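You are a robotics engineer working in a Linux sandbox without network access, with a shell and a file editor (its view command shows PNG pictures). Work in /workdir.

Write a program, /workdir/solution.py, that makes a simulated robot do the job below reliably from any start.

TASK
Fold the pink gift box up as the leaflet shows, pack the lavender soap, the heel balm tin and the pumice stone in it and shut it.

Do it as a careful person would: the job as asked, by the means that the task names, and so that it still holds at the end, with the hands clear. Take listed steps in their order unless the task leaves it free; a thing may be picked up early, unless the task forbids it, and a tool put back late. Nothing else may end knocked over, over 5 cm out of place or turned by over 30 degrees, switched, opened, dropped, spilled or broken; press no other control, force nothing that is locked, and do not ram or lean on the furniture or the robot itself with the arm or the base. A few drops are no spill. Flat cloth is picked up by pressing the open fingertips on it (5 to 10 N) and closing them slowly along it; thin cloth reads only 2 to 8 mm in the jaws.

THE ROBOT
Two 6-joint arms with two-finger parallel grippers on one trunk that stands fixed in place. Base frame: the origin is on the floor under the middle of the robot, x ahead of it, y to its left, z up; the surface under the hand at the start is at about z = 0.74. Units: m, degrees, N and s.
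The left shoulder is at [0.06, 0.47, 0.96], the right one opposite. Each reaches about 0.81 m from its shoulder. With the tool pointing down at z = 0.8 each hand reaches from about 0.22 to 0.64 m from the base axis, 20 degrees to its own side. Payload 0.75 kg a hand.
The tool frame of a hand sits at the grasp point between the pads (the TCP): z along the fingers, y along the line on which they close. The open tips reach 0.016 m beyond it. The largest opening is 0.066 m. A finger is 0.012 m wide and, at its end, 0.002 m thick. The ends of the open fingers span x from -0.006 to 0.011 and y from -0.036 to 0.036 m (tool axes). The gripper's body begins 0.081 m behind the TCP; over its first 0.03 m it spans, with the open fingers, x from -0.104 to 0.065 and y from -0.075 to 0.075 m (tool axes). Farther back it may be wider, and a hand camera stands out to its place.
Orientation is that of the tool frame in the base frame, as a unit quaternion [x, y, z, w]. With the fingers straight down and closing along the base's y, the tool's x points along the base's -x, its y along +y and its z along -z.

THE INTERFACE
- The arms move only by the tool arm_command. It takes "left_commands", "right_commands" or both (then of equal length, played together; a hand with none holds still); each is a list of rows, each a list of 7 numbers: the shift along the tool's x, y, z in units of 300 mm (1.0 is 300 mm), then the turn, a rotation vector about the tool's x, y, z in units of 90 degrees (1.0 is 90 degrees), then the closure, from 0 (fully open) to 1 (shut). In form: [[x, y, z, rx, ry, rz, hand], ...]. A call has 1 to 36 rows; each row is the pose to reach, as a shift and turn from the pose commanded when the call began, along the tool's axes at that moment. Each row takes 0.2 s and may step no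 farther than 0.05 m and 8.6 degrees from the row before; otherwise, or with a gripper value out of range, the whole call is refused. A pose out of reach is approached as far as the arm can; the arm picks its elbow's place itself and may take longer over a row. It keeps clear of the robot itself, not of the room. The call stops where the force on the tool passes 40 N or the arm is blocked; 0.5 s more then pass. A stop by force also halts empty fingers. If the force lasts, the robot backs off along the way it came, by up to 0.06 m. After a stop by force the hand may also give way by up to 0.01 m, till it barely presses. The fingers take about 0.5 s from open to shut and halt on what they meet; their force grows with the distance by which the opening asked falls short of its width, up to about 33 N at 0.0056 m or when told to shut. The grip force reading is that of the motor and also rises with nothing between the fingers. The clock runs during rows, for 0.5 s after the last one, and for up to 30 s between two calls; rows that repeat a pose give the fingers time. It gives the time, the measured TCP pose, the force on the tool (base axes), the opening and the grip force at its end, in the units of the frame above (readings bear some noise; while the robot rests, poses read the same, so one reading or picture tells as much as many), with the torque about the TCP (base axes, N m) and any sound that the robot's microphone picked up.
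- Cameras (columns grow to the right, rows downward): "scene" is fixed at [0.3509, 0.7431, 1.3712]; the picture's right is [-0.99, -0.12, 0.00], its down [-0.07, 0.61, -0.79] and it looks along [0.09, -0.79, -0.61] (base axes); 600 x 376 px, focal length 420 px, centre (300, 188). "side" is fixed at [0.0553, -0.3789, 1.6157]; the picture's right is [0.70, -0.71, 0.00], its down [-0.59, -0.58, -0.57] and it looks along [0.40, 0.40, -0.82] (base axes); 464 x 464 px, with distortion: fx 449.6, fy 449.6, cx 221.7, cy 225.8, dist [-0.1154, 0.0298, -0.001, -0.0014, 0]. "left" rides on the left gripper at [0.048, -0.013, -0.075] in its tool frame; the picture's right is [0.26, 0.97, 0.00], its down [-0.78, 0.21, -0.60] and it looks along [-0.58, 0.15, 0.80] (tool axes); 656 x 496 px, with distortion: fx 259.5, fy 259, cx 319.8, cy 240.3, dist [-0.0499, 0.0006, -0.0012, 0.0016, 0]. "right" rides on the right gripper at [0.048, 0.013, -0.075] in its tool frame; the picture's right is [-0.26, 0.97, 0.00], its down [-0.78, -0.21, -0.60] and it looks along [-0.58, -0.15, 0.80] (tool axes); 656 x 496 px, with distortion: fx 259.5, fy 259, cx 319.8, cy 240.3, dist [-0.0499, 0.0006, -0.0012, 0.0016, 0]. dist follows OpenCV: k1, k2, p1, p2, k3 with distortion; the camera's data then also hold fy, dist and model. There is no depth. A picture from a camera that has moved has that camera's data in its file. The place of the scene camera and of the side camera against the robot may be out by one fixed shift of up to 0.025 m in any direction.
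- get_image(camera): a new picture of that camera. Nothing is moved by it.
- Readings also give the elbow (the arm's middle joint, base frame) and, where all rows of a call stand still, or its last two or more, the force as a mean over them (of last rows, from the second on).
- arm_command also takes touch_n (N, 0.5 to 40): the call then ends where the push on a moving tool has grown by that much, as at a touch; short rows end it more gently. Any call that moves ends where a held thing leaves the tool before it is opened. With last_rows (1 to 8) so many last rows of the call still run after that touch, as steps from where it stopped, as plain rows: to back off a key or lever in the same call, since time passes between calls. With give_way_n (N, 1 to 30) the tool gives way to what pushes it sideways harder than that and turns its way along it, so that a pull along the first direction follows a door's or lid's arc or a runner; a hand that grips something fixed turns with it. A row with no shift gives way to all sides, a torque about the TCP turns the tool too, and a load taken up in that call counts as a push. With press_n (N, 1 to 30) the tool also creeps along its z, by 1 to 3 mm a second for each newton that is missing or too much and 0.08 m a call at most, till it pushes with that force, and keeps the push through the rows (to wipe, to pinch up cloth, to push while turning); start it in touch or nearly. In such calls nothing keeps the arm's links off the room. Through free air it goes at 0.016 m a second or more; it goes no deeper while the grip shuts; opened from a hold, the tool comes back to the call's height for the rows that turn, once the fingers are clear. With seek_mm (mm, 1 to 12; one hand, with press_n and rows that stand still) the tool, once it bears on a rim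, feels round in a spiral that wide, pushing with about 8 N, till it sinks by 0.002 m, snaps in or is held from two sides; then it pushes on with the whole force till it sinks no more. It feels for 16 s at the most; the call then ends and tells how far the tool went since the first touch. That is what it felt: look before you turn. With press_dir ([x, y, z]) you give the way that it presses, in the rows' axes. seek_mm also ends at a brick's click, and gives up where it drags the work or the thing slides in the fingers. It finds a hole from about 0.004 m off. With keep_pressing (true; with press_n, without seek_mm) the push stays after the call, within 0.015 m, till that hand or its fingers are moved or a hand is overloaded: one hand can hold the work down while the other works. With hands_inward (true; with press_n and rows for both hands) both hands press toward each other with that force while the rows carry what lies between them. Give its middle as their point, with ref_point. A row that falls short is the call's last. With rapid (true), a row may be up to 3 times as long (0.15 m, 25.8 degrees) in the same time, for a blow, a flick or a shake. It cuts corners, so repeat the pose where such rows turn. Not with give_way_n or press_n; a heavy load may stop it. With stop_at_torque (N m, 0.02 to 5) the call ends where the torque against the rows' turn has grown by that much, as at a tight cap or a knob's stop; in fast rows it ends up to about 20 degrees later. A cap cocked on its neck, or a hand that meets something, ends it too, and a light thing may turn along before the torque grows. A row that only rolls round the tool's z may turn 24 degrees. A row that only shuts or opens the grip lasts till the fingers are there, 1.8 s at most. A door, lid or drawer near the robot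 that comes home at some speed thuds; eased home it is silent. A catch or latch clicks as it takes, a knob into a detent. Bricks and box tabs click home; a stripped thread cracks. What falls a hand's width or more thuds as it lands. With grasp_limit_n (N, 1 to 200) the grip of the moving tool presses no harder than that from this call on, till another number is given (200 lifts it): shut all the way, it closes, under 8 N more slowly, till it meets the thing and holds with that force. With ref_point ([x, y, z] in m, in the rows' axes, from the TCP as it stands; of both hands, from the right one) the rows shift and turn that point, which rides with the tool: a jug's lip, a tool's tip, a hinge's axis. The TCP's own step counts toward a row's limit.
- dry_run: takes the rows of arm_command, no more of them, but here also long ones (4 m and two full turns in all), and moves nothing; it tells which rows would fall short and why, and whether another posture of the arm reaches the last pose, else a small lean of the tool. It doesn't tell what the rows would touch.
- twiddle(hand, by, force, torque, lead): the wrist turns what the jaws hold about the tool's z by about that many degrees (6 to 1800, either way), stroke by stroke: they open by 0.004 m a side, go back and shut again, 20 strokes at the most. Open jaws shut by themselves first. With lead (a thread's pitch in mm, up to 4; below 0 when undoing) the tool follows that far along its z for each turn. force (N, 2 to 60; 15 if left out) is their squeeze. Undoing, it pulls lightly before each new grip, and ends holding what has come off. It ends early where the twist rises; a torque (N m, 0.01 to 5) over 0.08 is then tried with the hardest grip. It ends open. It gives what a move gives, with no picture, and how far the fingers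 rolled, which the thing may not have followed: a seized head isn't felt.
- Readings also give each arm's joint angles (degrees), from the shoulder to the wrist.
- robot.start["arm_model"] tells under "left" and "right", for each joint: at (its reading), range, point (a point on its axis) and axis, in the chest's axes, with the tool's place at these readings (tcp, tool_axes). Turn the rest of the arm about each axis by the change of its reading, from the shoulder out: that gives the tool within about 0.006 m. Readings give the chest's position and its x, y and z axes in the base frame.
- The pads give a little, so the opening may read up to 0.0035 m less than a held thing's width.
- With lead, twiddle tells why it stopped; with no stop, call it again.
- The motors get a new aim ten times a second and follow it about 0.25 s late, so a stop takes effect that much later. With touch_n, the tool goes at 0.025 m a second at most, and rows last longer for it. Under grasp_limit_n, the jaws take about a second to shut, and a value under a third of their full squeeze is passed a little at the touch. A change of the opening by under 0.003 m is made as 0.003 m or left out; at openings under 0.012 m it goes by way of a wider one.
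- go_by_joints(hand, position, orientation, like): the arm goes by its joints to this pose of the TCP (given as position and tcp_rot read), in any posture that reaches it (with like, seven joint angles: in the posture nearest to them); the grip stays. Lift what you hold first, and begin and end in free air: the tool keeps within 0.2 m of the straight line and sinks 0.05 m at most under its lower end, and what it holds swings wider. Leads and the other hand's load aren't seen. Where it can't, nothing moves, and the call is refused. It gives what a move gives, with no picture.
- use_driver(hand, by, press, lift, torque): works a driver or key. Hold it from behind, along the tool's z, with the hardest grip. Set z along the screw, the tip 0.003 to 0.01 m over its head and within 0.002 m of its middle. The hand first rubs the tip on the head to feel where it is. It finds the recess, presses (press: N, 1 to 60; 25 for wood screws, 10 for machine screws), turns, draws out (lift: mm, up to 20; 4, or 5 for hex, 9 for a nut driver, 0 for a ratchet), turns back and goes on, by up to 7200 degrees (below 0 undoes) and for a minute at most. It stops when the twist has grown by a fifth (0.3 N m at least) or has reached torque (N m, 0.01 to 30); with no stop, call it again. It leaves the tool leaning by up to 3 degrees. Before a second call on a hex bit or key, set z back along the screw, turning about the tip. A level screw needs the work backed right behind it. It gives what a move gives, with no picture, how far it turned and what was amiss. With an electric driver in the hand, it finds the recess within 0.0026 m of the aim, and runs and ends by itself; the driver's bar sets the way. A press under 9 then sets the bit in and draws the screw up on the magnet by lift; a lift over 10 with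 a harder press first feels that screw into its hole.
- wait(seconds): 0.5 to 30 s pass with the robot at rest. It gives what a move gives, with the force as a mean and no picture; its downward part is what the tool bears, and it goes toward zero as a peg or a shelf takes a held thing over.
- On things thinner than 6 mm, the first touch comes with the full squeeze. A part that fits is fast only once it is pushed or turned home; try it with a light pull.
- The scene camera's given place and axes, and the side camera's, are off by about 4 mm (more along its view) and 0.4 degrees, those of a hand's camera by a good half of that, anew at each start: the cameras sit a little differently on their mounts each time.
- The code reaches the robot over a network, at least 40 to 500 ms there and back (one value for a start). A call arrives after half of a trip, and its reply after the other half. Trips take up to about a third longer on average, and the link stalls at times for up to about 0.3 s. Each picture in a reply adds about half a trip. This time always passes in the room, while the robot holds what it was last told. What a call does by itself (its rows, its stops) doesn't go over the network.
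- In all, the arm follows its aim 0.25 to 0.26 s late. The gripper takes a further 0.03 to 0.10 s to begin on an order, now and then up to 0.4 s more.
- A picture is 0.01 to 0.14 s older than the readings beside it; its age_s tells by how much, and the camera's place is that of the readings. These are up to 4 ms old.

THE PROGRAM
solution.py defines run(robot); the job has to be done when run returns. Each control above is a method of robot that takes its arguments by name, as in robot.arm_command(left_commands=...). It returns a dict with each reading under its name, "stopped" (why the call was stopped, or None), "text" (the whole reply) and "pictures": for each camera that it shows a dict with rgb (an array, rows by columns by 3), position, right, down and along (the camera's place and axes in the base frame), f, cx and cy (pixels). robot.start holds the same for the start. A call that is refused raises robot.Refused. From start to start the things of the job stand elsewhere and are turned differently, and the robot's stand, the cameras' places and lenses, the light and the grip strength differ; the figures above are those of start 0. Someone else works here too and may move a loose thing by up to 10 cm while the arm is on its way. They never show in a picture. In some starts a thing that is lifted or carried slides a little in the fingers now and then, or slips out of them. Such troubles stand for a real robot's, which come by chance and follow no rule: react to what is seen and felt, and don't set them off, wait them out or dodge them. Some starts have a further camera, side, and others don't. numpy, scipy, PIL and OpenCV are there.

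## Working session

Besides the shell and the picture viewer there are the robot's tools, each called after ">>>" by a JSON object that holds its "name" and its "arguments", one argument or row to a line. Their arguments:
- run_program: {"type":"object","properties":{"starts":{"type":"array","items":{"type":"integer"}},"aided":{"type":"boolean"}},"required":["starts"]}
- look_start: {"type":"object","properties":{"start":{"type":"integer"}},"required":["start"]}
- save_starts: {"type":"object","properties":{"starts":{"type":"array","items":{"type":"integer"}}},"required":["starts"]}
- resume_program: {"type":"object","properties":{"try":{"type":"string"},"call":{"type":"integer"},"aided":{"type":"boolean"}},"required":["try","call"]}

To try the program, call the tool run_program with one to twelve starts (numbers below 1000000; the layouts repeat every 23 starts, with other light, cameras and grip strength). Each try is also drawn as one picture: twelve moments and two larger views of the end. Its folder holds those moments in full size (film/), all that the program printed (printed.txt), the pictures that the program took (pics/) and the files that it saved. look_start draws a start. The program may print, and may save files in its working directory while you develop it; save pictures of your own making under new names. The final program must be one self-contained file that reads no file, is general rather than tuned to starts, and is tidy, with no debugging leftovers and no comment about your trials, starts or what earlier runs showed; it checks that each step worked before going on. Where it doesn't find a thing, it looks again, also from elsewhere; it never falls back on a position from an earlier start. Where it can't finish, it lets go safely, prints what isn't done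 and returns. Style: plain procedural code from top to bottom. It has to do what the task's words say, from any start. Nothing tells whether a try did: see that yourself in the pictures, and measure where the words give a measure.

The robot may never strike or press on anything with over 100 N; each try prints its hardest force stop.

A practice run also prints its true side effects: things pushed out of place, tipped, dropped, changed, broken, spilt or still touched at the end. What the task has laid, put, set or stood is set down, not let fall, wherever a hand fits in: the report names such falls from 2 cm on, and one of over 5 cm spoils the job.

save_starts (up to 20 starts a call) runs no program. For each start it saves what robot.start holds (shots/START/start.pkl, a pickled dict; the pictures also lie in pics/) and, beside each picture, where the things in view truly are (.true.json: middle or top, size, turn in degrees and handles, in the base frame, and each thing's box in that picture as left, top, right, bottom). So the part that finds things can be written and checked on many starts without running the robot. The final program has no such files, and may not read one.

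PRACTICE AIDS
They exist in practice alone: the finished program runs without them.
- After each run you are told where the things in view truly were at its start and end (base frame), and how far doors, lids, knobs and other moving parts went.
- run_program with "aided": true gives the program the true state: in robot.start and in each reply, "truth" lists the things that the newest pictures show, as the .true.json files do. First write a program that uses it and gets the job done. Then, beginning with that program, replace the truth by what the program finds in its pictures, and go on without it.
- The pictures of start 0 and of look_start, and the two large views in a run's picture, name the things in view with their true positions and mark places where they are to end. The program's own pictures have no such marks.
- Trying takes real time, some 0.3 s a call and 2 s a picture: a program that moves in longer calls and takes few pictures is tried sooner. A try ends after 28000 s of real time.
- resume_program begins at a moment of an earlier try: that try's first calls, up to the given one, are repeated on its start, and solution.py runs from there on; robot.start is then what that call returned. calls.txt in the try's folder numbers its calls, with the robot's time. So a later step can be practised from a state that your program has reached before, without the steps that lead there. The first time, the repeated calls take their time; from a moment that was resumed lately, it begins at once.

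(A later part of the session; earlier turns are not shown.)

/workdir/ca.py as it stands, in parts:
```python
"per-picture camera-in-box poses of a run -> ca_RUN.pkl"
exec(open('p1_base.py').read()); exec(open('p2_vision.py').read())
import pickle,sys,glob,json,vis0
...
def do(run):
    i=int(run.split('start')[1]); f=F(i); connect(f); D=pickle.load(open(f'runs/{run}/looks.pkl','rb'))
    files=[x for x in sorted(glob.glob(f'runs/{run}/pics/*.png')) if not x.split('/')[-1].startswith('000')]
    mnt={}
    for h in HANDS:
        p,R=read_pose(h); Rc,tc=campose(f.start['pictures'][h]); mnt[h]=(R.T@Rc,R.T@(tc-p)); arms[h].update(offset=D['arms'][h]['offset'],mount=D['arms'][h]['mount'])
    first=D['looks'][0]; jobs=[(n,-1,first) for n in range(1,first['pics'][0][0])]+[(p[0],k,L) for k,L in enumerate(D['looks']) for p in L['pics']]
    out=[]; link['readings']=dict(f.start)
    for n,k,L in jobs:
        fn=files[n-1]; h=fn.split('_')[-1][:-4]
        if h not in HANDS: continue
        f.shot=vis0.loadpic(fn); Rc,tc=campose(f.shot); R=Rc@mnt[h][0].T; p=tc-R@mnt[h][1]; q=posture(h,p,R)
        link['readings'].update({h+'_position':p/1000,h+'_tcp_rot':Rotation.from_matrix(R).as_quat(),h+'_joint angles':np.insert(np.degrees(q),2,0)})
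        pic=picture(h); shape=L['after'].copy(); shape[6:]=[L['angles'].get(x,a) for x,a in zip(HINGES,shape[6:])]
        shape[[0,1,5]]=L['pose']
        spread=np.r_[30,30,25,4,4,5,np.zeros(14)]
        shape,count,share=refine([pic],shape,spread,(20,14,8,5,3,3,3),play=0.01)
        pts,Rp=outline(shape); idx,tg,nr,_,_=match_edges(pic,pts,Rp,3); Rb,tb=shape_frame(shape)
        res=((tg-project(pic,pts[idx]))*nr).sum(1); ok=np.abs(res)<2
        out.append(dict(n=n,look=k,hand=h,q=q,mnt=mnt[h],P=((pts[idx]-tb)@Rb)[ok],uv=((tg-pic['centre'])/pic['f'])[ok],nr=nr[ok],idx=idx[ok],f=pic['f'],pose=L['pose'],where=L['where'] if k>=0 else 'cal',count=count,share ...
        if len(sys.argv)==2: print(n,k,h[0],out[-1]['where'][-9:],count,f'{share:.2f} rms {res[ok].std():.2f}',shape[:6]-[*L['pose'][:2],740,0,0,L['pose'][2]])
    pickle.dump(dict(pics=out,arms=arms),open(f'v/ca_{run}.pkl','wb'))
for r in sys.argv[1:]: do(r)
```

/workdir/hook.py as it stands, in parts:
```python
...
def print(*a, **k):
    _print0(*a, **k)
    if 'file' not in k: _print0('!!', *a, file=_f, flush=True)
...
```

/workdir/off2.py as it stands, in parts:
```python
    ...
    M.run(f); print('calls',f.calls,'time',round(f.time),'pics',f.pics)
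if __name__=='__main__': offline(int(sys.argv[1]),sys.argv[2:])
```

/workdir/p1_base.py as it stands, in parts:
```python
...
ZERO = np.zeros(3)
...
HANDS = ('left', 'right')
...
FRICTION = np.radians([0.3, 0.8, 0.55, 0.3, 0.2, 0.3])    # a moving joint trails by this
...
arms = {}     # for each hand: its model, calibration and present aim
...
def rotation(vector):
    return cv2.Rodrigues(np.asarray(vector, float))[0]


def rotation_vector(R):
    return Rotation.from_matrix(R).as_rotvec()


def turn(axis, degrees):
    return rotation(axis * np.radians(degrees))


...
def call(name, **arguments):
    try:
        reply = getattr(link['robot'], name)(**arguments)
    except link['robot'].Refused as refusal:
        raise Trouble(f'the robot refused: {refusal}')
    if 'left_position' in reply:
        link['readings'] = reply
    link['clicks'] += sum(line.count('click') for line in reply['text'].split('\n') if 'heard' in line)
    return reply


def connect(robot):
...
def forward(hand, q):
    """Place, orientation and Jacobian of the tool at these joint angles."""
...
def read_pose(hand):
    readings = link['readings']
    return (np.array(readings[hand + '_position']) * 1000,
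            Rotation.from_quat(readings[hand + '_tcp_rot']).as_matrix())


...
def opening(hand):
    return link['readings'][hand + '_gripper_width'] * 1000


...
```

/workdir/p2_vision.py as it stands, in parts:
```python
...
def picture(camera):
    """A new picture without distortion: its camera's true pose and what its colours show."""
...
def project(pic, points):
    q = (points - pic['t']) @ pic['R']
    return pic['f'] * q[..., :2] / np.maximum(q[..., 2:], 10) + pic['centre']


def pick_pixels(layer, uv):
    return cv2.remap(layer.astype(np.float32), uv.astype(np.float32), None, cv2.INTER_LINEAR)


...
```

View /workdir/v/a.png

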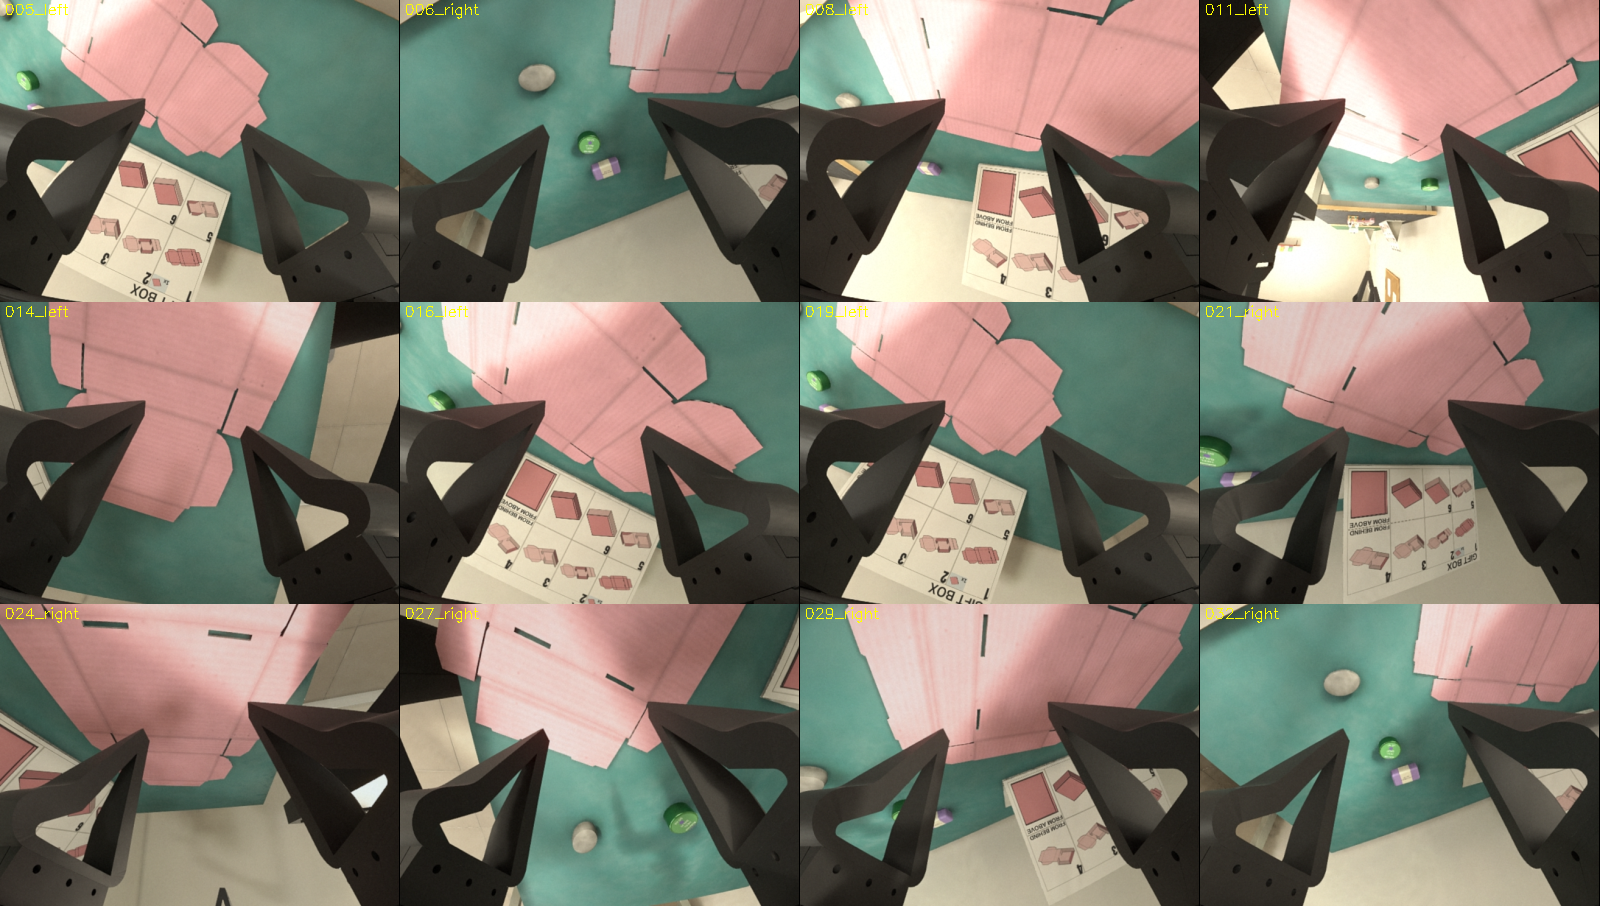

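```bash
cd /workdir; cat > cb.py <<'E'
exec(open('p1_base.py').read())
import pickle,sys
np.set_printoptions(linewidth=200,suppress=True,precision=1)
def gravity(h,q):
    "torque about each joint of a unit mass near the hand, and one near the elbow"
    arm,R,t,P,A=arms[h],np.eye(3),ZERO,[],[]
    for p,a,c in zip(arm['point'],arm['axis'],q-arm['at']):
        P.append(R@p+t); A.append(R@a); s=rotation(a*c); R,t=R@s,t+R@(p-s@p)
    p,Rt=R@arm['tcp']+t,R@arm['tool']; com=p+Rt@[-15,0,-130]
    tau=np.array([np.cross(com-P[k],-Z)@A[k] for k in range(6)]); e=np.array([np.cross((P[2]+P[4])/2-P[k],-Z)@A[k]*(k<3) for k in range(6)])
    return tau+1.0*e
def fit(runs,opt,use=lambda p:True,truth=True,show=False):
    Ds=[pickle.load(open(f'v/ca_{r}.pkl','rb')) for r in runs]; outs=[]
    for D in Ds:
        arms.update(D['arms']); pics=[p for p in D['pics'] if p['share']>0.8 and use(p)]; looks=sorted({p['look'] for p in pics})
        for p in pics: p['g']=gravity(p['hand'],p['q'])
        own=np.r_[np.radians([1,1,1,2.5,2.5,2.5]),[1.5]*3,np.radians([.2]*3)*opt.get('rot',0)+1e-9,opt.get('flex',0)*np.radians([1/400,1/400,1/400,1/50,1/50,1/20])+1e-12,opt.get('f',0)+1e-9]
        n=len(own); spread=np.r_[own,own,np.tile([.4,.4,.3] if truth else [30,30,5],len(looks))]
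        def res(u,parts=False):
            v=u*spread; out=[]
            for p in pics:
                o=v[:n] if p['hand']=='left' else v[n:2*n]; k=2*n+3*looks.index(p['look']); b=p['pose']+v[k:k+3]
                t,R,_=forward(p['hand'],p['q']+o[:6]+o[12:18]*(p['g']-pics[0]['g']*0)); Rc=R@rotation(o[9:12])@p['mnt'][0]; tc=t+R@(p['mnt'][1]+o[6:9])
                W=(p['P']@turn(Z,b[2]).T+[b[0],b[1],740]-tc)@Rc; out.append(((W[:,:2]/W[:,2:]*(1+o[18])-p['uv'])*p['nr']).sum(1)*p['f'])
            return out if parts else np.r_[np.concatenate(out)/3,u]
        r=least_squares(res,np.zeros(len(spread)),loss='soft_l1' if False else 'linear'); v=r.x*spread; parts=res(r.x,True)
        print(opt,'rms',*[f"{np.concatenate([a for a,p in zip(parts,pics) if p['hand']==h]).std():.2f}" for h in HANDS],'|',*[f"{np.degrees(o[:6])}{o[6:9]}"+(f"{np.degrees(o[9:12])}" if opt.get('rot') else '')+(f"{np.degrees(o[12:18])*[400,400,400,50,50,20]}" if opt.get('flex') else '')+(f"{o[18]*100:.1f}" if opt.get('f') else '') for o in (v[:n],v[n:2*n])],v[2*n:].reshape(-1,3).mean(0))
        if show: print(' '.join(f"{p['n']}{p['hand'][0]}:{np.sqrt((a**2).mean()):.1f}" for a,p in zip(parts,pics)))
        outs.append(v)
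    return outs
if __name__=='__main__':
    runs=['038_start0','038_start8','038_start11','038_start18']
    for opt in ({},{'rot':1},{'rot':1,'flex':1},{'rot':1,'flex':1,'f':0.01}): fit(runs,opt,show=len(opt) in (0,))
E
time python3 cb.py
```

```text
{} rms 0.71 0.67 | [-0.6 -0.1  0.1  2.1  0.1 -0.9][-2.  -0.1 -2.4] [ 0.7 -0.2  0.5 -1.  -1.6  4.9][-1.2 -1.8  0.9] [-0.  -0.   0.2]
2l:0.6 3r:0.5 4l:0.7 5l:0.7 6l:0.8 7l:0.7 8l:0.8 9r:0.7 10r:0.6 11r:0.9 13r:0.6 16l:0.7 17r:0.6 19l:0.5 20r:0.5 22l:0.6 23r:0.6 25l:0.6 26r:0.6 28l:0.9 30r:1.0 32l:0.7 33r:0.6 35l:0.8 36r:0.5 38l:0.5 39r:0.5 41r:0.9 43l:0.6 45l:0.7 46r:0.8 48l:0.8 50r:0.9 52l:0.7 53r:0.8 55l:1.2 57r:0.8 59l:0.8 60r:0.7
{} rms 0.89 0.68 | [ 0.6 -0.2  0.6  0.3 -2.5  2.6][-3.2  0.8 -0.9] [ 0.2  0.4 -0.7 -0.7  1.2  1.8][-2.8 -0.1  2.9] [ 0.1 -0.1 -0.2]
2l:0.8 3r:0.6 4l:1.0 5l:0.8 7l:1.0 8l:0.8 9r:0.4 10r:0.6 11r:0.8 12r:0.6 13r:0.6 16l:0.8 17r:0.6 19l:0.7 20r:0.5 22l:0.6 23r:0.5 25l:0.7 26r:0.6 28l:1.4 30r:0.7 32l:0.7 33r:0.6 35l:0.7 36r:0.6 38l:0.7 39r:0.6 41l:1.6 43r:0.8 45l:0.7 46r:0.7 48l:0.7 49r:0.7 51l:0.7 52r:0.6 54r:0.9 56l:0.8 58l:0.8 59r:0.7 61l:0.9 62r:1.0 64l:0.8 65r:0.7 67l:1.4 69r:0.7 71l:0.8 72r:0.8 74l:1.5 76r:0.7 78l:0.8 79r:0.7
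{} rms 0.85 0.68 | [ 1.2 -0.5  0.7 -1.5 -2.5 -2.2][-3.8  4.8  2. ] [ 0.4 -0.3  0.1 -0.1 -0.5 -1.9][-1.7  0.1  3.2] [ 0.1  0.  -0.2]
2l:0.6 3r:0.5 4l:0.9 5l:1.1 6l:1.1 7l:0.7 8l:0.6 9r:0.7 10r:0.6 11r:0.7 12r:1.0 13r:0.5 16l:0.8 17r:0.5 19l:0.5 20r:0.5 22l:0.6 23r:0.6 25l:0.4 26r:0.5 28l:1.5 30r:0.6 32l:0.5 33r:0.6 35l:0.6 36r:0.6 38l:0.4 39r:0.5 41l:1.4 43r:1.0 45l:0.4 46r:0.6 48l:0.6 49r:0.6 51l:0.4 52r:0.5 54r:0.8 56l:0.6 58l:0.6 59r:0.7 61l:0.9 62r:0.8 64l:0.6 65r:0.8 67l:2.3 69r:0.8 71l:0.7 72r:0.8 74l:1.3 76r:0.8 78l:0.6 79r:0.8
{} rms 0.76 0.71 | [ 1.8  0.2  0.6 -3.9 -2.7  0.1][-0.6  0.1 -3.5] [-0.3  0.8 -1.2  0.1  2.1 -0.8][-0.3 -1.   1.7] [ 0.  -0.  -0.3]
2l:0.6 3r:0.6 4l:1.2 5l:0.6 6l:1.0 7l:1.2 8l:0.7 9r:0.6 10r:1.0 11r:0.9 12r:0.7 13r:0.6 16l:0.8 17r:0.6 19l:0.5 20r:0.7 22l:0.7 23r:0.4 25l:0.5 26r:0.7 28l:1.0 30r:0.8 32l:0.5 33r:0.7 35l:0.7 36r:0.6 38l:0.5 39r:0.7 41r:0.8 43l:0.5 45l:0.6 46r:0.7 48l:0.9 49r:0.9 51l:0.6 52r:0.7 54l:1.1 56r:0.7 58l:0.6 59r:0.8 61l:0.9 63r:0.8 65l:0.6 66r:0.8
{'rot': 1} rms 0.71 0.66 | [-0.6 -0.2  0.1  2.   0.1 -0.9][-2.   0.  -2.4][ 0. -0.  0.] [ 0.7 -0.2  0.6 -0.9 -1.7  4.8][-0.8 -1.   0.8][ 0.1 -0.1  0. ] [-0.  -0.   0.2]
{'rot': 1} rms 0.82 0.66 | [ 0.7 -0.2  0.5  0.1 -2.3  2.7][-3.5  2.3 -0.5][ 0.3  0.  -0. ] [ 0.2  0.3 -0.6 -0.7  1.   1.9][-3.3  0.4  2.7][ 0.1  0.1 -0. ] [ 0.1 -0.1 -0.2]
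{'rot': 1} rms 0.74 0.67 | [ 1.1 -0.3  0.7 -1.3 -2.7 -2.2][-5.2  3.2  0.5][-0.3  0.3 -0. ] [ 0.5 -0.2  0.  -0.2 -0.5 -1.8][-1.9 -0.2  3.2][-0.1  0.1 -0. ] [ 0.1 -0.  -0.2]
{'rot': 1} rms 0.71 0.64 | [ 1.7  0.1  0.6 -3.9 -2.6 -0.1][ 0.7 -0.2 -2.5][-0.1 -0.3  0. ] [-0.4  0.6 -0.9  0.3  1.7 -0.9][-0.4  0.6  1.4][ 0.3  0.  -0. ] [ 0.   0.  -0.3]
{'rot': 1, 'flex': 1} rms 0.68 0.64 | [-0.5  0.1  0.1  1.9  0.  -0.9][-2.2  0.3 -2.8][0.1 0.  0. ][ 0.  -0.1 -0.1 -0.   0.2  0.5] [ 0.7  0.2  0.2 -0.9 -1.7  4.7][-0.5 -1.3 -0.4][ 0.1 -0.1  0. ][ 0.  -0.1  0.2 -0.3 -0.2  0.6] [ 0.  -0.   0.2]
{'rot': 1, 'flex': 1} rms 0.71 0.65 | [ 0.6 -1.4  0.9  0.1 -2.3  2.5][-3.4  1.7  1.8][ 0.2  0.  -0. ][-0.   0.4  0.  -0.1 -0.3  1.5] [ 0.2  1.1 -1.2 -0.7  1.2  1.8][-3.2 -0.2  1.2][0.  0.1 0. ][ 0.  -0.2  0.2 -0.1 -0.1  0.1] [ 0.  -0.  -0.1]
{'rot': 1, 'flex': 1} rms 0.65 0.66 | [ 1.1 -1.3  1.1 -1.3 -2.6 -2.3][-5.1  2.6  2.8][-0.5  0.3 -0. ][-0.   0.3 -0.1 -0.1 -0.1  0.9] [ 0.4  0.4 -0.7 -0.1 -0.4 -2. ][-1.8 -0.7  1.7][-0.2 -0.  -0. ][ 0.  -0.2  0.5  0.1 -0.1  0.1] [ 0.   0.  -0.1]
{'rot': 1, 'flex': 1} rms 0.66 0.63 | [ 1.7 -0.7  1.3 -3.9 -2.7 -0.2][ 0.9 -1.  -1. ][-0.2 -0.2  0. ][-0.   0.3 -0.4 -0.2 -0.3  1. ] [-0.4  1.4 -1.1  0.3  1.8 -1. ][ 0.1 -0.  -0.1][ 0.2 -0.  -0. ][-0.  -0.2 -0.1 -0.1 -0.1 -0.1] [ 0.   0.  -0.2]
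{'rot': 1, 'flex': 1, 'f': 0.01} rms 0.68 0.63 | [-0.6 -0.   0.2  2.   0.1 -1. ][-1.5  0.4 -2.9][0.2 0.  0. ][ 0.  -0.1 -0.2  0.   0.2  0.4]0.6 [ 0.7  0.3  0.1 -0.9 -1.6  4.8][-0.8 -1.3 -0.2][ 0.1 -0.   0. ][-0.  -0.1  0.2 -0.4 -0.2  0.6]-0.3 [ 0.  -0.   0.1]
{'rot': 1, 'flex': 1, 'f': 0.01} rms 0.69 0.66 | [ 0.7 -1.1  0.8  0.1 -2.4  2.6][-4.4  1.7  2. ][ 0.1  0.1 -0. ][-0.   0.3  0.  -0.2 -0.4  1.8]-0.8 [ 0.2  1.  -1.1 -0.6  1.2  1.7][-2.6 -0.3  1. ][-0.   0.1  0. ][ 0.  -0.2  0.2 -0.1 -0.1  0.1]0.4 [ 0.  -0.  -0.1]
{'rot': 1, 'flex': 1, 'f': 0.01} rms 0.65 0.66 | [ 1.1 -1.3  1.1 -1.3 -2.7 -2.3][-5.3  2.6  2.8][-0.5  0.3 -0. ][-0.   0.3 -0.1 -0.2 -0.1  0.9]-0.1 [ 0.4  0.4 -0.7 -0.1 -0.4 -2. ][-1.8 -0.7  1.7][-0.2 -0.  -0. ][-0.  -0.2  0.5  0.1 -0.1  0.1]-0.0 [ 0.   0.  -0.1]
{'rot': 1, 'flex': 1, 'f': 0.01} rms 0.66 0.63 | [ 1.7 -0.6  1.3 -3.9 -2.7 -0.2][ 0.4 -1.  -1. ][-0.2 -0.2  0. ][-0.   0.2 -0.3 -0.2 -0.3  1.1]-0.4 [-0.4  1.2 -1.   0.3  1.8 -1. ][ 0.5 -0.  -0.2][ 0.2 -0.1 -0. ][-0.  -0.2 -0.1 -0.1 -0.1 -0.1]0.4 [ 0.   0.  -0.2]
real	1m24.374s
user	1m42.366s
sys	0m0.136s
```

```bash
cd /workdir; cat > fs.py <<'E'
exec(open('p1_base.py').read()); exec(open('p2_vision.py').read())
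import pickle,mont
np.set_printoptions(linewidth=200,suppress=True,precision=2)
class F:
    Refused=KeyError
    def __init__(s,i): s.start=pickle.load(open(f'shots/{i}/start.pkl','rb'))
    def get_image(s,camera): return dict(text='',pictures=s.start['pictures'])
acc={h:[] for h in HANDS}
for i in range(40):
    f=F(i); connect(f); m=''
    for h in HANDS:
        s=f.start['pictures'][h]; p,R=read_pose(h); pic=picture(h)
        m+=f" {R.T@(pic['t']-p)} {R.T@pic['R'][:,2]} f={s['f']:.0f} c={s['cx']:.0f},{s['cy']:.0f} {s['rgb'].shape[:2]} w={opening(h):.1f}"
        K=np.array([[s['f'],0,s['cx']],[0,s['fy'],s['cy']],[0,0,1]]); K2=np.array([[520,0,640],[0,520,480],[0,0,1.]])
        mx,my=cv2.initUndistortRectifyMap(K,np.array(s['dist']),None,K2,(1280,960),cv2.CV_32FC1); acc[h].append(cv2.remap(s['rgb'],mx,my,cv2.INTER_CUBIC))
    if i<6: print(i,m)
pickle.dump(acc,open('v/fingers.pkl','wb'))
im=np.hstack([np.mean(acc['left'],0),acc['left'][0]])[200:900,:,::-1]; cv2.imwrite('v/a.png',cv2.resize(np.uint8(255*(im/255)**0.6),None,fx=0.7,fy=0.7))
E
python3 fs.py
```

```text
0  [ 49.2  -12.69 -75.08] [-0.58  0.15  0.8 ] f=260 c=320,240 (496, 656) w=66.0 [ 48.05  13.04 -74.73] [-0.58 -0.15  0.8 ] f=260 c=320,240 (496, 656) w=66.0
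1  [ 49.32 -12.69 -75.08] [-0.58  0.15  0.8 ] f=260 c=320,240 (496, 656) w=66.0 [ 48.    13.49 -74.86] [-0.58 -0.15  0.8 ] f=260 c=320,240 (496, 656) w=66.0
2  [ 49.2  -12.65 -74.81] [-0.58  0.15  0.8 ] f=260 c=320,240 (496, 656) w=66.0 [ 47.73  13.34 -74.83] [-0.58 -0.15  0.8 ] f=260 c=320,240 (496, 656) w=66.0
3  [ 49.15 -12.65 -74.46] [-0.58  0.15  0.8 ] f=260 c=320,240 (496, 656) w=66.0 [ 47.69  13.88 -74.83] [-0.58 -0.15  0.8 ] f=260 c=320,240 (496, 656) w=66.0
4  [ 49.12 -12.59 -74.78] [-0.58  0.15  0.8 ] f=260 c=320,240 (496, 656) w=66.0 [ 47.6   13.5  -74.72] [-0.58 -0.15  0.8 ] f=260 c=320,240 (496, 656) w=66.0
5  [ 49.17 -12.85 -74.62] [-0.58  0.15  0.8 ] f=260 c=320,240 (496, 656) w=66.0 [ 47.92  13.64 -74.73] [-0.58 -0.15  0.8 ] f=260 c=320,240 (496, 656) w=66.0
```

View /workdir/v/a.png

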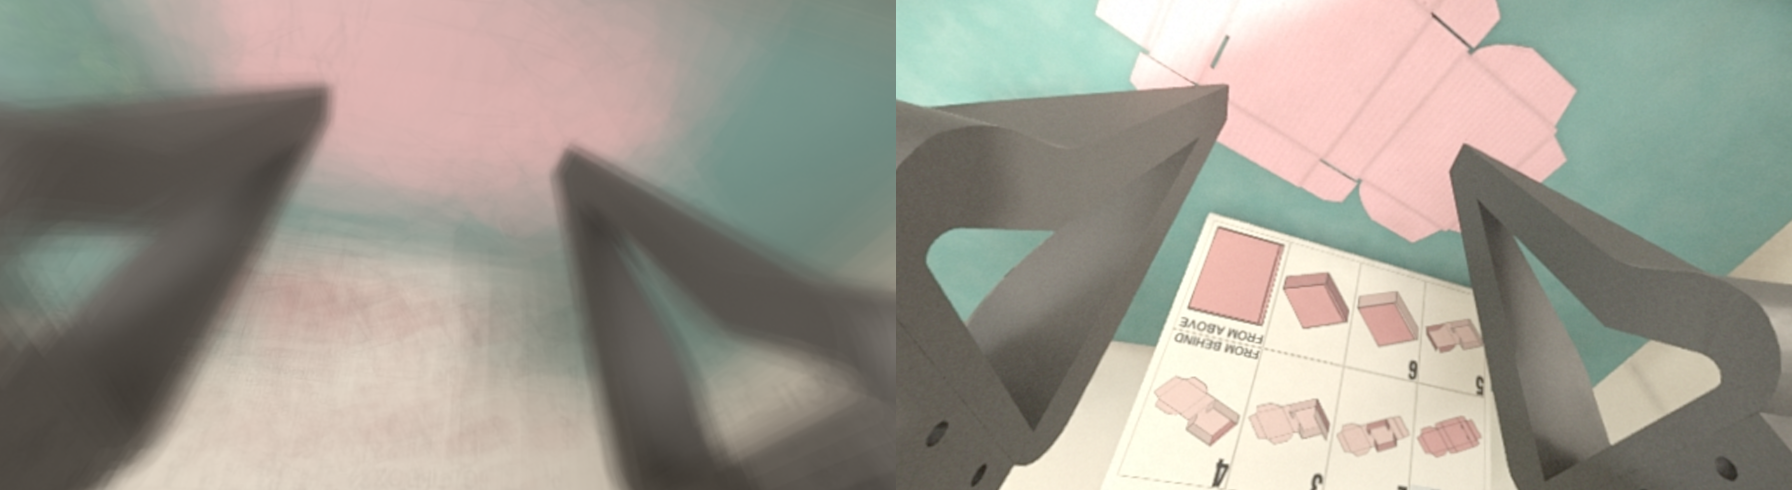

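```bash
cd /workdir; cat > fs2.py <<'E'
exec(open('p1_base.py').read()); exec(open('p2_vision.py').read())
import pickle,glob,vis0
np.set_printoptions(linewidth=200,suppress=True,precision=1)
Rc=Rotation.from_matrix(np.column_stack([[0.2588,0.9659,0],[-0.777,0.208,-0.595],[-0.575,0.154,0.804]])).as_matrix(); tc=np.array([48,-13,-75.])
def hit(x,y,n,d):
    r=Rc@[(x/0.7-640)/520,(y/0.7+200-480)/520,1]; return tc+r*(d-tc@n)/(r@n)
top=np.array([1,0,18/61]); dt=10+16*18/61
G=np.array([[hit(70,105,top,dt),hit(328,87,Z,16),hit(328,120,Z,16),hit(200,345,Y,-33)],[hit(770,258,top,dt),hit(570,145,Z,16),hit(555,175,Z,16),hit(595,390,Y,33)]]); print(G)
class F:
    Refused=KeyError
    def __init__(s,i): s.start=pickle.load(open(f'shots/{i}/start.pkl','rb'))
data=[]
for i in range(40):
    f=F(i); connect(f)
    for h in HANDS:
        s=f.start['pictures'][h]; p,R=read_pose(h); K=np.array([[s['f'],0,s['cx']],[0,s['fy'],s['cy']],[0,0,1]]); K2=K.copy(); K2[1,1]=s['f']
        rgb=cv2.undistort(np.ascontiguousarray(s['rgb']),K,np.array(s['dist']),None,K2)
        Rr=R.T@Rotation.from_matrix(np.column_stack([s['right'],s['down'],s['along']])).as_matrix()
        data.append(dict(i=i,h=h,R=Rr,t=R.T@(np.array(s['position'])*1000-p),f=s['f'],centre=K[:2,2],L=cv2.GaussianBlur(rgb.astype(np.float32).max(2),(0,0),0.8)))
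for h in HANDS: print(h,np.mean([d['t'] for d in data if d['h']==h],0),np.std([d['t'] for d in data if d['h']==h],0),np.degrees(np.std([rotation_vector(d['R']@data[HANDS.index(h)]['R'].T) for d in data if d['h']==h],0)))
def samples(G,h):
    P,D=[],[]
    for f,sg in zip(G,(1,-1)):
        for a,b,n in zip(f,f[1:],(10,4,10)):
            for s in np.linspace(0.15,0.85,n): P.append(a+s*(b-a)); D.append(sg*(b-a)/np.linalg.norm(b-a))
    m=np.array([1,1 if h=='left' else -1,1]); return np.array(P)*m,np.array(D)*m*m[1]
def edges(d,G,m,w):
    P,D=samples(G,d['h']); uv=project(d,P-m); al=project(d,P-m+D)-uv; nr=al[:,::-1]*[1,-1]/np.linalg.norm(al,axis=1)[:,None]
    st=np.arange(-w-1,w+1.1,0.25); pr=pick_pixels(d['L'],uv[:,None]+st[:,None]*nr[:,None]); g=pr[:,8:]-pr[:,:-8]; k=g.argmax(1)
    return uv+st[4:-4][k][:,None]*nr,nr,g.max(1)>15
M=np.zeros((len(data),3))
for w in (14,10,6,4,3,3):
    E=[edges(d,G,m,w) for d,m in zip(data,M)]
    def r1(m,d,e,G): return ((project(d,samples(G,d['h'])[0]-m)-e[0])*e[1]).sum(1)*e[2]
    for k,(d,e) in enumerate(zip(data,E)): M[k]=least_squares(lambda m:np.r_[r1(m,d,e,G),m/2],M[k],loss='cauchy',f_scale=w/4).x
    print(w,M.mean(0),M.std(0)); M-=M.mean(0); G0=G
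    G=least_squares(lambda g:np.r_[np.concatenate([r1(m,d,e,g.reshape(2,4,3)) for m,d,e in zip(M,data,E)]),(g-G0.ravel())/1.5],G.ravel(),loss='cauchy',f_scale=w/4).x.reshape(2,4,3)
R=np.array([r1(m,d,e,G) for m,d,e in zip(M,data,E)]); print(G); print('median abs',np.median(np.abs(R)),np.median(R,0))
for h in HANDS: print(h,M[[d['h']==h for d in data]].mean(0))
for i in (0,8,11,18): print(i,M[2*i],M[2*i+1])
pickle.dump((G,M),open('v/G.pkl','wb'))
E
time python3 fs2.py
```

```text
[[[ 28.3 -40.3 -46.2]
  [  8.4 -34.   16. ]
  [ -0.8 -33.4  16. ]
  [ -3.  -33.  -48.3]]

 [[ 28.3  30.  -46.1]
  [  9.1  33.   16. ]
  [ -1.3  33.2  16. ]
  [-14.1  33.  -40.8]]]
left [ 49.2 -12.7 -74.8] [0.2 0.1 0.2] [0.1 0.1 0. ]
right [ 47.8  13.4 -74.8] [0.2 0.2 0.2] [0.1 0.1 0. ]
14 [-0.4 -0.4 -2.1] [1.9 1.2 2.4]
10 [-0.1 -0.4 -0.1] [2.1 1.5 2.7]
6 [-0.  -0.4  0.2] [2.1 1.5 2.6]
4 [ 0.  -0.4  0.1] [2.1 1.5 2.7]
3 [-0.  -0.4  0.2] [2.1 1.5 2.7]
3 [ 0.  -0.4 -0.1] [2.2 1.5 2.9]
[[[  28.7  -55.3  -58.1]
  [  13.8  -32.     7.5]
  [  -8.8  -36.8   28.9]
  [ -82.5  -60.4 -170.9]]

 [[  23.5   47.7  -40.7]
  [  10.3   31.2   15. ]
  [ -16.8   46.8   46.1]
  [ -68.9   59.2 -115.3]]]
median abs 0.4287481291186663 [ 0.   0.   0.   0.   0.1  0.   0.   0.  -0.   0.   0.   0.4  0.2  0.1  0.1 -0.1 -0.9  0.   0.   0.   0.   0.   0.   0.   0.   0.   0.   0.   0.   0.   0.   0.   0.   0.1 -0.  -0.  -0.   0.1 -0.1
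  0.   0.  -0.1  0.1  0.2  0.   0.   0.   0. ]
left [-0.5 -0.6 -0.4]
right [0.5 0.6 0.4]
0 [ 0.1 -1.  -1.8] [0.1 0.1 1.5]
8 [-1.8  0.2  1.5] [-1.9  1.3  2.3]
11 [-4.   2.6  2.7] [-1.4  1.4  3.3]
18 [ 0.7  0.2 -1.9] [1.9 1.1 1.2]
real	1m10.958s
user	1m20.406s
sys	0m0.275s
```

```bash
cd /workdir; python3 - <<'E'
s=open('fs2.py').read()
a=s.index("M=np.zeros((len(data),3))")
s=s[:a]+'''
def geo(g): f=np.column_stack([g.reshape(4,2),[-20,16,16,-30]]); return np.array([f*[1,-1,1],f])
g=np.array([14.3,54,9,33.5,-1,33.2,-23,41]); G=geo(g)
M=np.zeros((len(data),3))
for w in (14,10,6,4,3):
    E=[edges(d,G,m,w) for d,m in zip(data,M)]
    def r1(m,d,e,G): return ((project(d,samples(G,d['h'])[0]-m)-e[0])*e[1]).sum(1)*e[2]
    for k,(d,e) in enumerate(zip(data,E)): M[k]=least_squares(lambda m:np.r_[r1(m,d,e,G),m/2],M[k],loss='cauchy',f_scale=w/4).x
    print(w,M.mean(0),M.std(0)); M-=M.mean(0)
    g=least_squares(lambda g:np.concatenate([r1(m,d,e,geo(g)) for m,d,e in zip(M,data,E)]),g,loss='cauchy',f_scale=w/4).x; G=geo(g)
R=np.array([r1(m,d,e,G) for m,d,e in zip(M,data,E)]); print(G[1]); print('median abs',np.median(np.abs(R)),np.median(R,0),np.sort(np.median(np.abs(R),1))[-8:])
for h in HANDS: print(h,M[[d['h']==h for d in data]].mean(0))
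for i in (0,8,11,18): print(i,M[2*i],M[2*i+1])
pickle.dump((G,M),open('v/G.pkl','wb'))
ims=[]
for k in (0,1,22,23):
    d=data[k]; im=cv2.cvtColor(np.uint8(np.clip(255*(d['L']/255)**0.6,0,255)),cv2.COLOR_GRAY2BGR)
    for p in project(d,samples(G,d['h'])[0]-M[k]): cv2.circle(im,tuple(np.int32(np.round(p))),1,(0,0,255),-1)
    ims.append(im[120:420])
cv2.imwrite('v/a.png',np.vstack([np.hstack(ims[:2]),np.hstack(ims[2:])]))
'''
open('fs2.py','w').write(s)
E
time python3 fs2.py | tail -22
```

```text
  [  9.1  33.   16. ]
  [ -1.3  33.2  16. ]
  [-14.1  33.  -40.8]]]
left [ 49.2 -12.7 -74.8] [0.2 0.1 0.2] [0.1 0.1 0. ]
right [ 47.8  13.4 -74.8] [0.2 0.2 0.2] [0.1 0.1 0. ]
14 [-0.3 -0.4 -2.3] [2.2 1.3 2.6]
10 [ 0.  -0.4 -0.3] [2.2 1.3 2.3]
6 [ 0.  -0.4 -0. ] [2.2 1.3 2.3]
4 [-0.  -0.4  0. ] [2.2 1.3 2.3]
3 [-0.  -0.4  0.1] [2.2 1.3 2.3]
[[ 16.   53.2 -20. ]
 [ 10.   33.   16. ]
 [ -1.   32.8  16. ]
 [-20.9  39.7 -30. ]]
median abs 0.6706993301403743 [ 0.2  0.1  0.1 -0.1 -0.2 -0.2 -0.3 -0.3 -0.3 -0.5  0.2  1.1  0.9  0.4  0.3  0.3  0.2 -0.3 -0.2 -0.5 -0.8 -1.9 -0.7 -1.5  0.   0.   0.   0.   0.   0.   0.2  0.2  0.3  0.4 -0.8 -0.7 -0.4 -0.7  0.4
  0.5  0.5 -0.2  0.1  0.   0.   0.   0.   0.1] [0.8 0.8 0.8 0.9 0.9 0.9 1.  1.1]
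left [-0.5  0.3 -0.3]
right [ 0.5 -0.3  0.3]
0 [ 0.1 -0.1 -1.6] [ 0.  -0.7  1.3]
8 [-2.   1.2  1.5] [-2.   0.2  1.6]
11 [-3.7  3.   1.6] [-1.1  0.3  2.3]
18 [ 0.6  1.  -1.2] [2.1 0.3 1.4]
real	0m14.962s
user	0m18.096s
sys	0m0.199s
```

View /workdir/v/a.png

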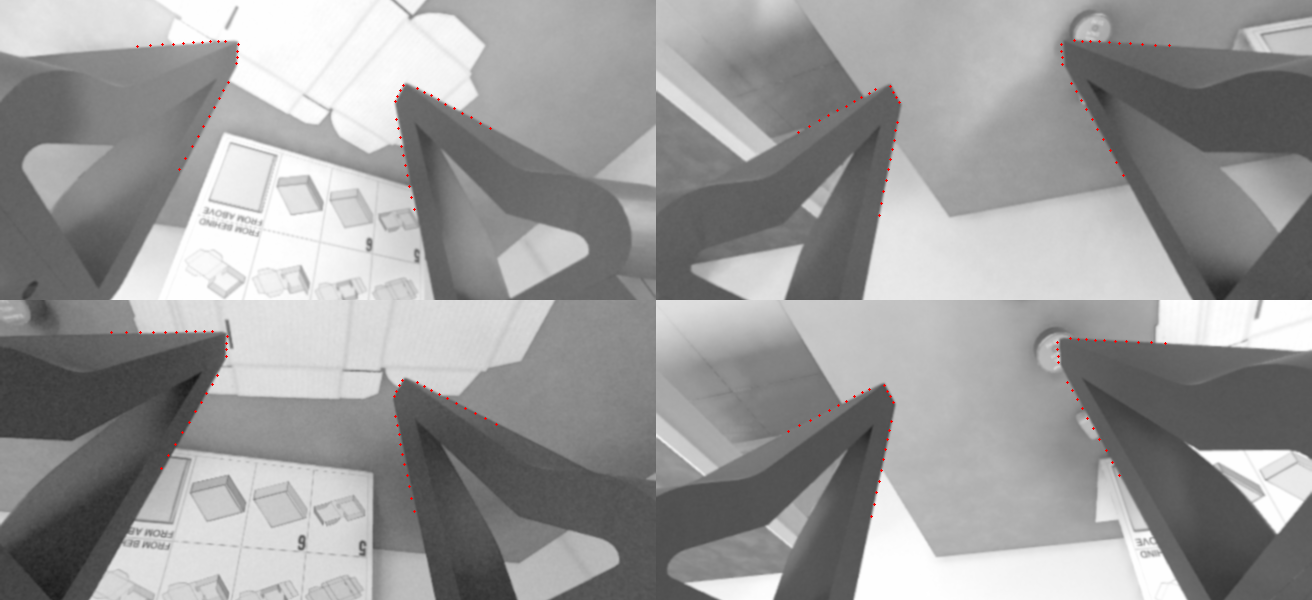

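```bash
cd /workdir; cat > cb.py <<'E'
exec(open('p1_base.py').read())
import pickle,sys
np.set_printoptions(linewidth=200,suppress=True,precision=1)
_,MM=pickle.load(open('v/G.pkl','rb'))
def gravity(h,q):
    arm,R,t,P,A=arms[h],np.eye(3),ZERO,[],[]
    for p,a,c in zip(arm['point'],arm['axis'],q-arm['at']):
        P.append(R@p+t); A.append(R@a); s=rotation(a*c); R,t=R@s,t+R@(p-s@p)
    p,Rt=R@arm['tcp']+t,R@arm['tool']; com=p+Rt@[-15,0,-130]
    tau=np.array([np.cross(com-P[k],-Z)@A[k] for k in range(6)]); e=np.array([np.cross((P[2]+P[4])/2-P[k],-Z)@A[k]*(k<3) for k in range(6)])
    return (tau+1.0*e)/[400,400,400,50,50,10]
def fit(run,opt,use=lambda p:True,truth=True,show=False,quiet=False):
    D=pickle.load(open(f'v/ca_{run}.pkl','rb')); i=int(run.split('start')[1]); hist=pickle.load(open(f'runs/{run}/looks.pkl','rb'))['hist']
    arms.update(D['arms']); pics=[p for p in D['pics'] if p['share']>0.8 and use(p)]; looks=sorted({p['look'] for p in pics})
    for p in pics:
        p['p'],p['R'],p['J']=forward(p['hand'],p['q']+arms[p['hand']]['offset']); g=gravity(p['hand'],p['q'])
        H=[x for x in hist if x[0]==p['hand']]; lag=H[np.argmin([np.abs(x[3]-p['q']).max() for x in H])][6]
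        p['g']={'flex':g,'sign':np.tanh(g*8),'lag':np.tanh(2*lag/FRICTION)}.get(opt.get('x'),0*g)
    own=np.r_[np.radians([1,1,1,2.5,2.5,2.5]),[opt.get('m',0.4)]*3,np.radians([.2]*3)*opt.get('rot',1)+1e-9,np.radians([0.5]*6)]
    n=len(own); spread=np.r_[own,own,np.tile([.4,.4,.3] if truth else [30,30,5],len(looks))]
    mid=np.zeros(len(spread)); mid[6:9]=MM[2*i]; mid[n+6:n+9]=MM[2*i+1]
    def res(u,parts=False):
        v=u*spread+mid; out=[]
        for p in pics:
            o=v[:n] if p['hand']=='left' else v[n:2*n]; k=2*n+3*looks.index(p['look']); b=p['pose']+v[k:k+3]
            d=p['J']@(o[:6]-arms[p['hand']]['offset']+o[12:18]*p['g']); t=p['p']+d[:3]; R=rotation(d[3:])@p['R']; Rc=R@rotation(o[9:12])@p['mnt'][0]; tc=t+R@(p['mnt'][1]+o[6:9])
            W=(p['P']@turn(Z,b[2]).T+[b[0],b[1],740]-tc)@Rc; out.append(((W[:,:2]/W[:,2:]-p['uv'])*p['nr']).sum(1)*p['f'])
        return out if parts else np.r_[np.concatenate(out)/opt.get('s',3),u]
    r=least_squares(res,np.zeros(len(spread))); v=r.x*spread+mid; parts=res(r.x,True)
    if not quiet: print(opt,f'cost {2*r.cost:.0f}',*[f"{np.concatenate([a for a,p in zip(parts,pics) if p['hand']==h]).std():.2f}" for h in HANDS],'|',*[f"{np.degrees(o[:6])}{np.degrees(o[9:12])}"+(f"{np.degrees(o[12:18])}" if opt.get('x') else '') for o in (v[:n],v[n:2*n])],v[2*n:].reshape(-1,3).mean(0))
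    if show: print(' '.join(f"{p['n']}{p['hand'][0]}:{np.sqrt((a**2).mean()):.1f}" for a,p in zip(parts,pics)))
    return dict(left=v[:n],right=v[n:2*n],box=v[2*n:].reshape(-1,3),hist=hist,pose=pics[0]['pose'])
runs=['038_start0','038_start8','038_start11','038_start18']
if __name__=='__main__':
    for opt in ({},{'x':'flex'},{'x':'sign'},{'x':'lag'}):
        for run in runs: fit(run,opt)
E
time python3 cb.py
```

```text
{} cost 232 0.73 0.66 | [-0.6 -0.2  0.1  2.1  0.1 -0.9][ 0.  -0.2  0. ] [ 0.7 -0.2  0.5 -0.9 -1.7  4.8][ 0.2 -0.2  0. ] [-0.  -0.   0.2]
{} cost 389 0.85 0.68 | [ 0.6 -0.4  0.5  0.1 -2.3  2.6][ 0.3 -0.1 -0.1] [ 0.2  0.5 -0.8 -0.7  1.1  1.8][ 0.1  0.1 -0.1] [ 0.1 -0.1 -0.2]
{} cost 329 0.76 0.68 | [ 1.1 -0.4  0.8 -1.3 -2.6 -2.2][-0.3  0.2  0. ] [ 0.4 -0.2 -0.  -0.2 -0.5 -1.9][-0.  0.  0.] [ 0.1 -0.  -0.2]
{} cost 321 0.72 0.66 | [ 1.8  0.   0.6 -3.9 -2.6  0.1][-0.  -0.3  0.1] [-0.4  0.7 -1.   0.3  1.9 -0.9][ 0.3 -0.2 -0.1] [ 0.  -0.  -0.3]
{'x': 'flex'} cost 221 0.70 0.65 | [-0.6  0.   0.2  2.   0.1 -1. ][ 0.1 -0.1  0. ][ 0.  -0.1 -0.2 -0.2  0.1  0.5] [ 0.7 -0.2  0.4 -0.9 -1.6  4.7][ 0.2 -0.1  0. ][-0.   0.   0.  -0.1 -0.1  0.3] [ 0.  -0.   0.2]
{'x': 'flex'} cost 313 0.72 0.66 | [ 0.6 -1.3  0.9  0.1 -2.4  2.4][ 0.1 -0.1 -0. ][ 0.   0.4  0.1 -0.2 -0.4  0.8] [ 0.2  1.  -1.1 -0.7  1.2  1.7][ 0.1 -0.   0. ][-0.  -0.2  0.1 -0.1 -0.1  0. ] [ 0.  -0.  -0.1]
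{'x': 'flex'} cost 290 0.67 0.67 | [ 1.1 -1.   0.9 -1.3 -2.7 -2.3][-0.4  0.2  0.1][ 0.   0.3  0.1 -0.3 -0.2  0.5] [ 0.4  0.1 -0.4 -0.1 -0.4 -2. ][-0.1 -0.1  0. ][-0.  -0.1  0.3  0.1 -0.1  0. ] [ 0.   0.  -0.1]
{'x': 'flex'} cost 291 0.66 0.65 | [ 1.7 -0.5  1.1 -4.  -2.6  0. ][-0.1 -0.2  0.2][-0.   0.2 -0.3 -0.2 -0.2  0.4] [-0.4  1.2 -0.9  0.3  2.  -0.9][ 0.2 -0.2 -0. ][-0.  -0.2 -0.2 -0.1 -0.1 -0.2] [-0.   0.  -0.3]
{'x': 'sign'} cost 226 0.71 0.66 | [-0.6 -0.2  0.1  2.1  0.1 -1. ][ 0.  -0.2  0.1][-0.  -0.   0.   0.1  0.1  0.1] [ 0.7 -0.2  0.4 -1.  -1.6  4.6][ 0.1 -0.2  0. ][-0.  -0.   0.1 -0.  -0.1  0.1] [-0.  -0.   0.2]
{'x': 'sign'} cost 369 0.81 0.68 | [ 0.6 -0.3  0.4  0.1 -2.5  2.2][ 0.3 -0.1 -0.1][-0.  -0.1  0.1  0.   0.3  0.5] [ 0.2  0.4 -0.6 -0.7  1.2  1.8][ 0.1  0.  -0. ][-0.   0.1 -0.2 -0.  -0.1  0. ] [ 0.1 -0.1 -0.1]
{'x': 'sign'} cost 318 0.74 0.68 | [ 1.1 -0.3  0.6 -1.3 -2.7 -2.5][-0.3  0.2  0. ][-0.  -0.1  0.2  0.   0.1  0.4] [ 0.4 -0.1 -0.1 -0.1 -0.1 -2. ][-0. -0. -0.][ 0.  -0.  -0.   0.1 -0.3  0. ] [ 0.1 -0.  -0.2]
{'x': 'sign'} cost 313 0.70 0.66 | [ 1.8  0.   0.5 -4.  -2.3 -0. ][-0.  -0.3  0.1][-0.   0.   0.1 -0.1 -0.3  0.2] [-0.4  0.6 -0.8  0.3  2.  -0.8][ 0.3 -0.2 -0.1][ 0.   0.1 -0.2 -0.  -0.1 -0.1] [ 0.  -0.  -0.3]
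{'x': 'lag'} cost 213 0.69 0.64 | [-0.7 -0.2  0.1  2.2  0.1 -1.1][ 0.  -0.1  0.1][ 0.1 -0.   0.  -0.  -0.  -0. ] [ 0.6 -0.1  0.3 -0.8 -1.5  4.6][ 0.2 -0.2  0.1][ 0.  -0.1  0.   0.  -0.   0. ] [-0.  -0.   0.2]
{'x': 'lag'} cost 341 0.78 0.68 | [ 0.5 -0.5  0.8  0.3 -2.4  2.3][ 0.1 -0.1 -0. ][ 0.1  0.1 -0.  -0.   0.1  0.1] [ 0.2  0.6 -0.9 -0.7  1.1  1.9][ 0.1  0.  -0. ][-0. -0.  0.  0.  0. -0.] [ 0.1 -0.  -0.2]
{'x': 'lag'} cost 311 0.73 0.67 | [ 1.  -0.4  0.8 -1.2 -2.7 -2.3][-0.4  0.2  0. ][ 0.   0.   0.  -0.   0.1  0. ] [ 0.4 -0.1 -0.  -0.1 -0.5 -2. ][-0. -0.  0.][ 0.   0.  -0.  -0.   0.1 -0. ] [ 0.1 -0.  -0.2]
{'x': 'lag'} cost 307 0.70 0.65 | [ 1.8  0.   0.6 -4.  -2.6  0.3][-0.  -0.3  0.1][-0.  0.  0.  0.  0.  0.] [-0.4  0.8 -1.1  0.3  2.  -0.9][ 0.3 -0.2 -0.1][-0. -0. -0. -0.  0.  0.] [ 0.  -0.  -0.3]
real	0m32.869s
user	0m50.343s
sys	0m0.224s
```

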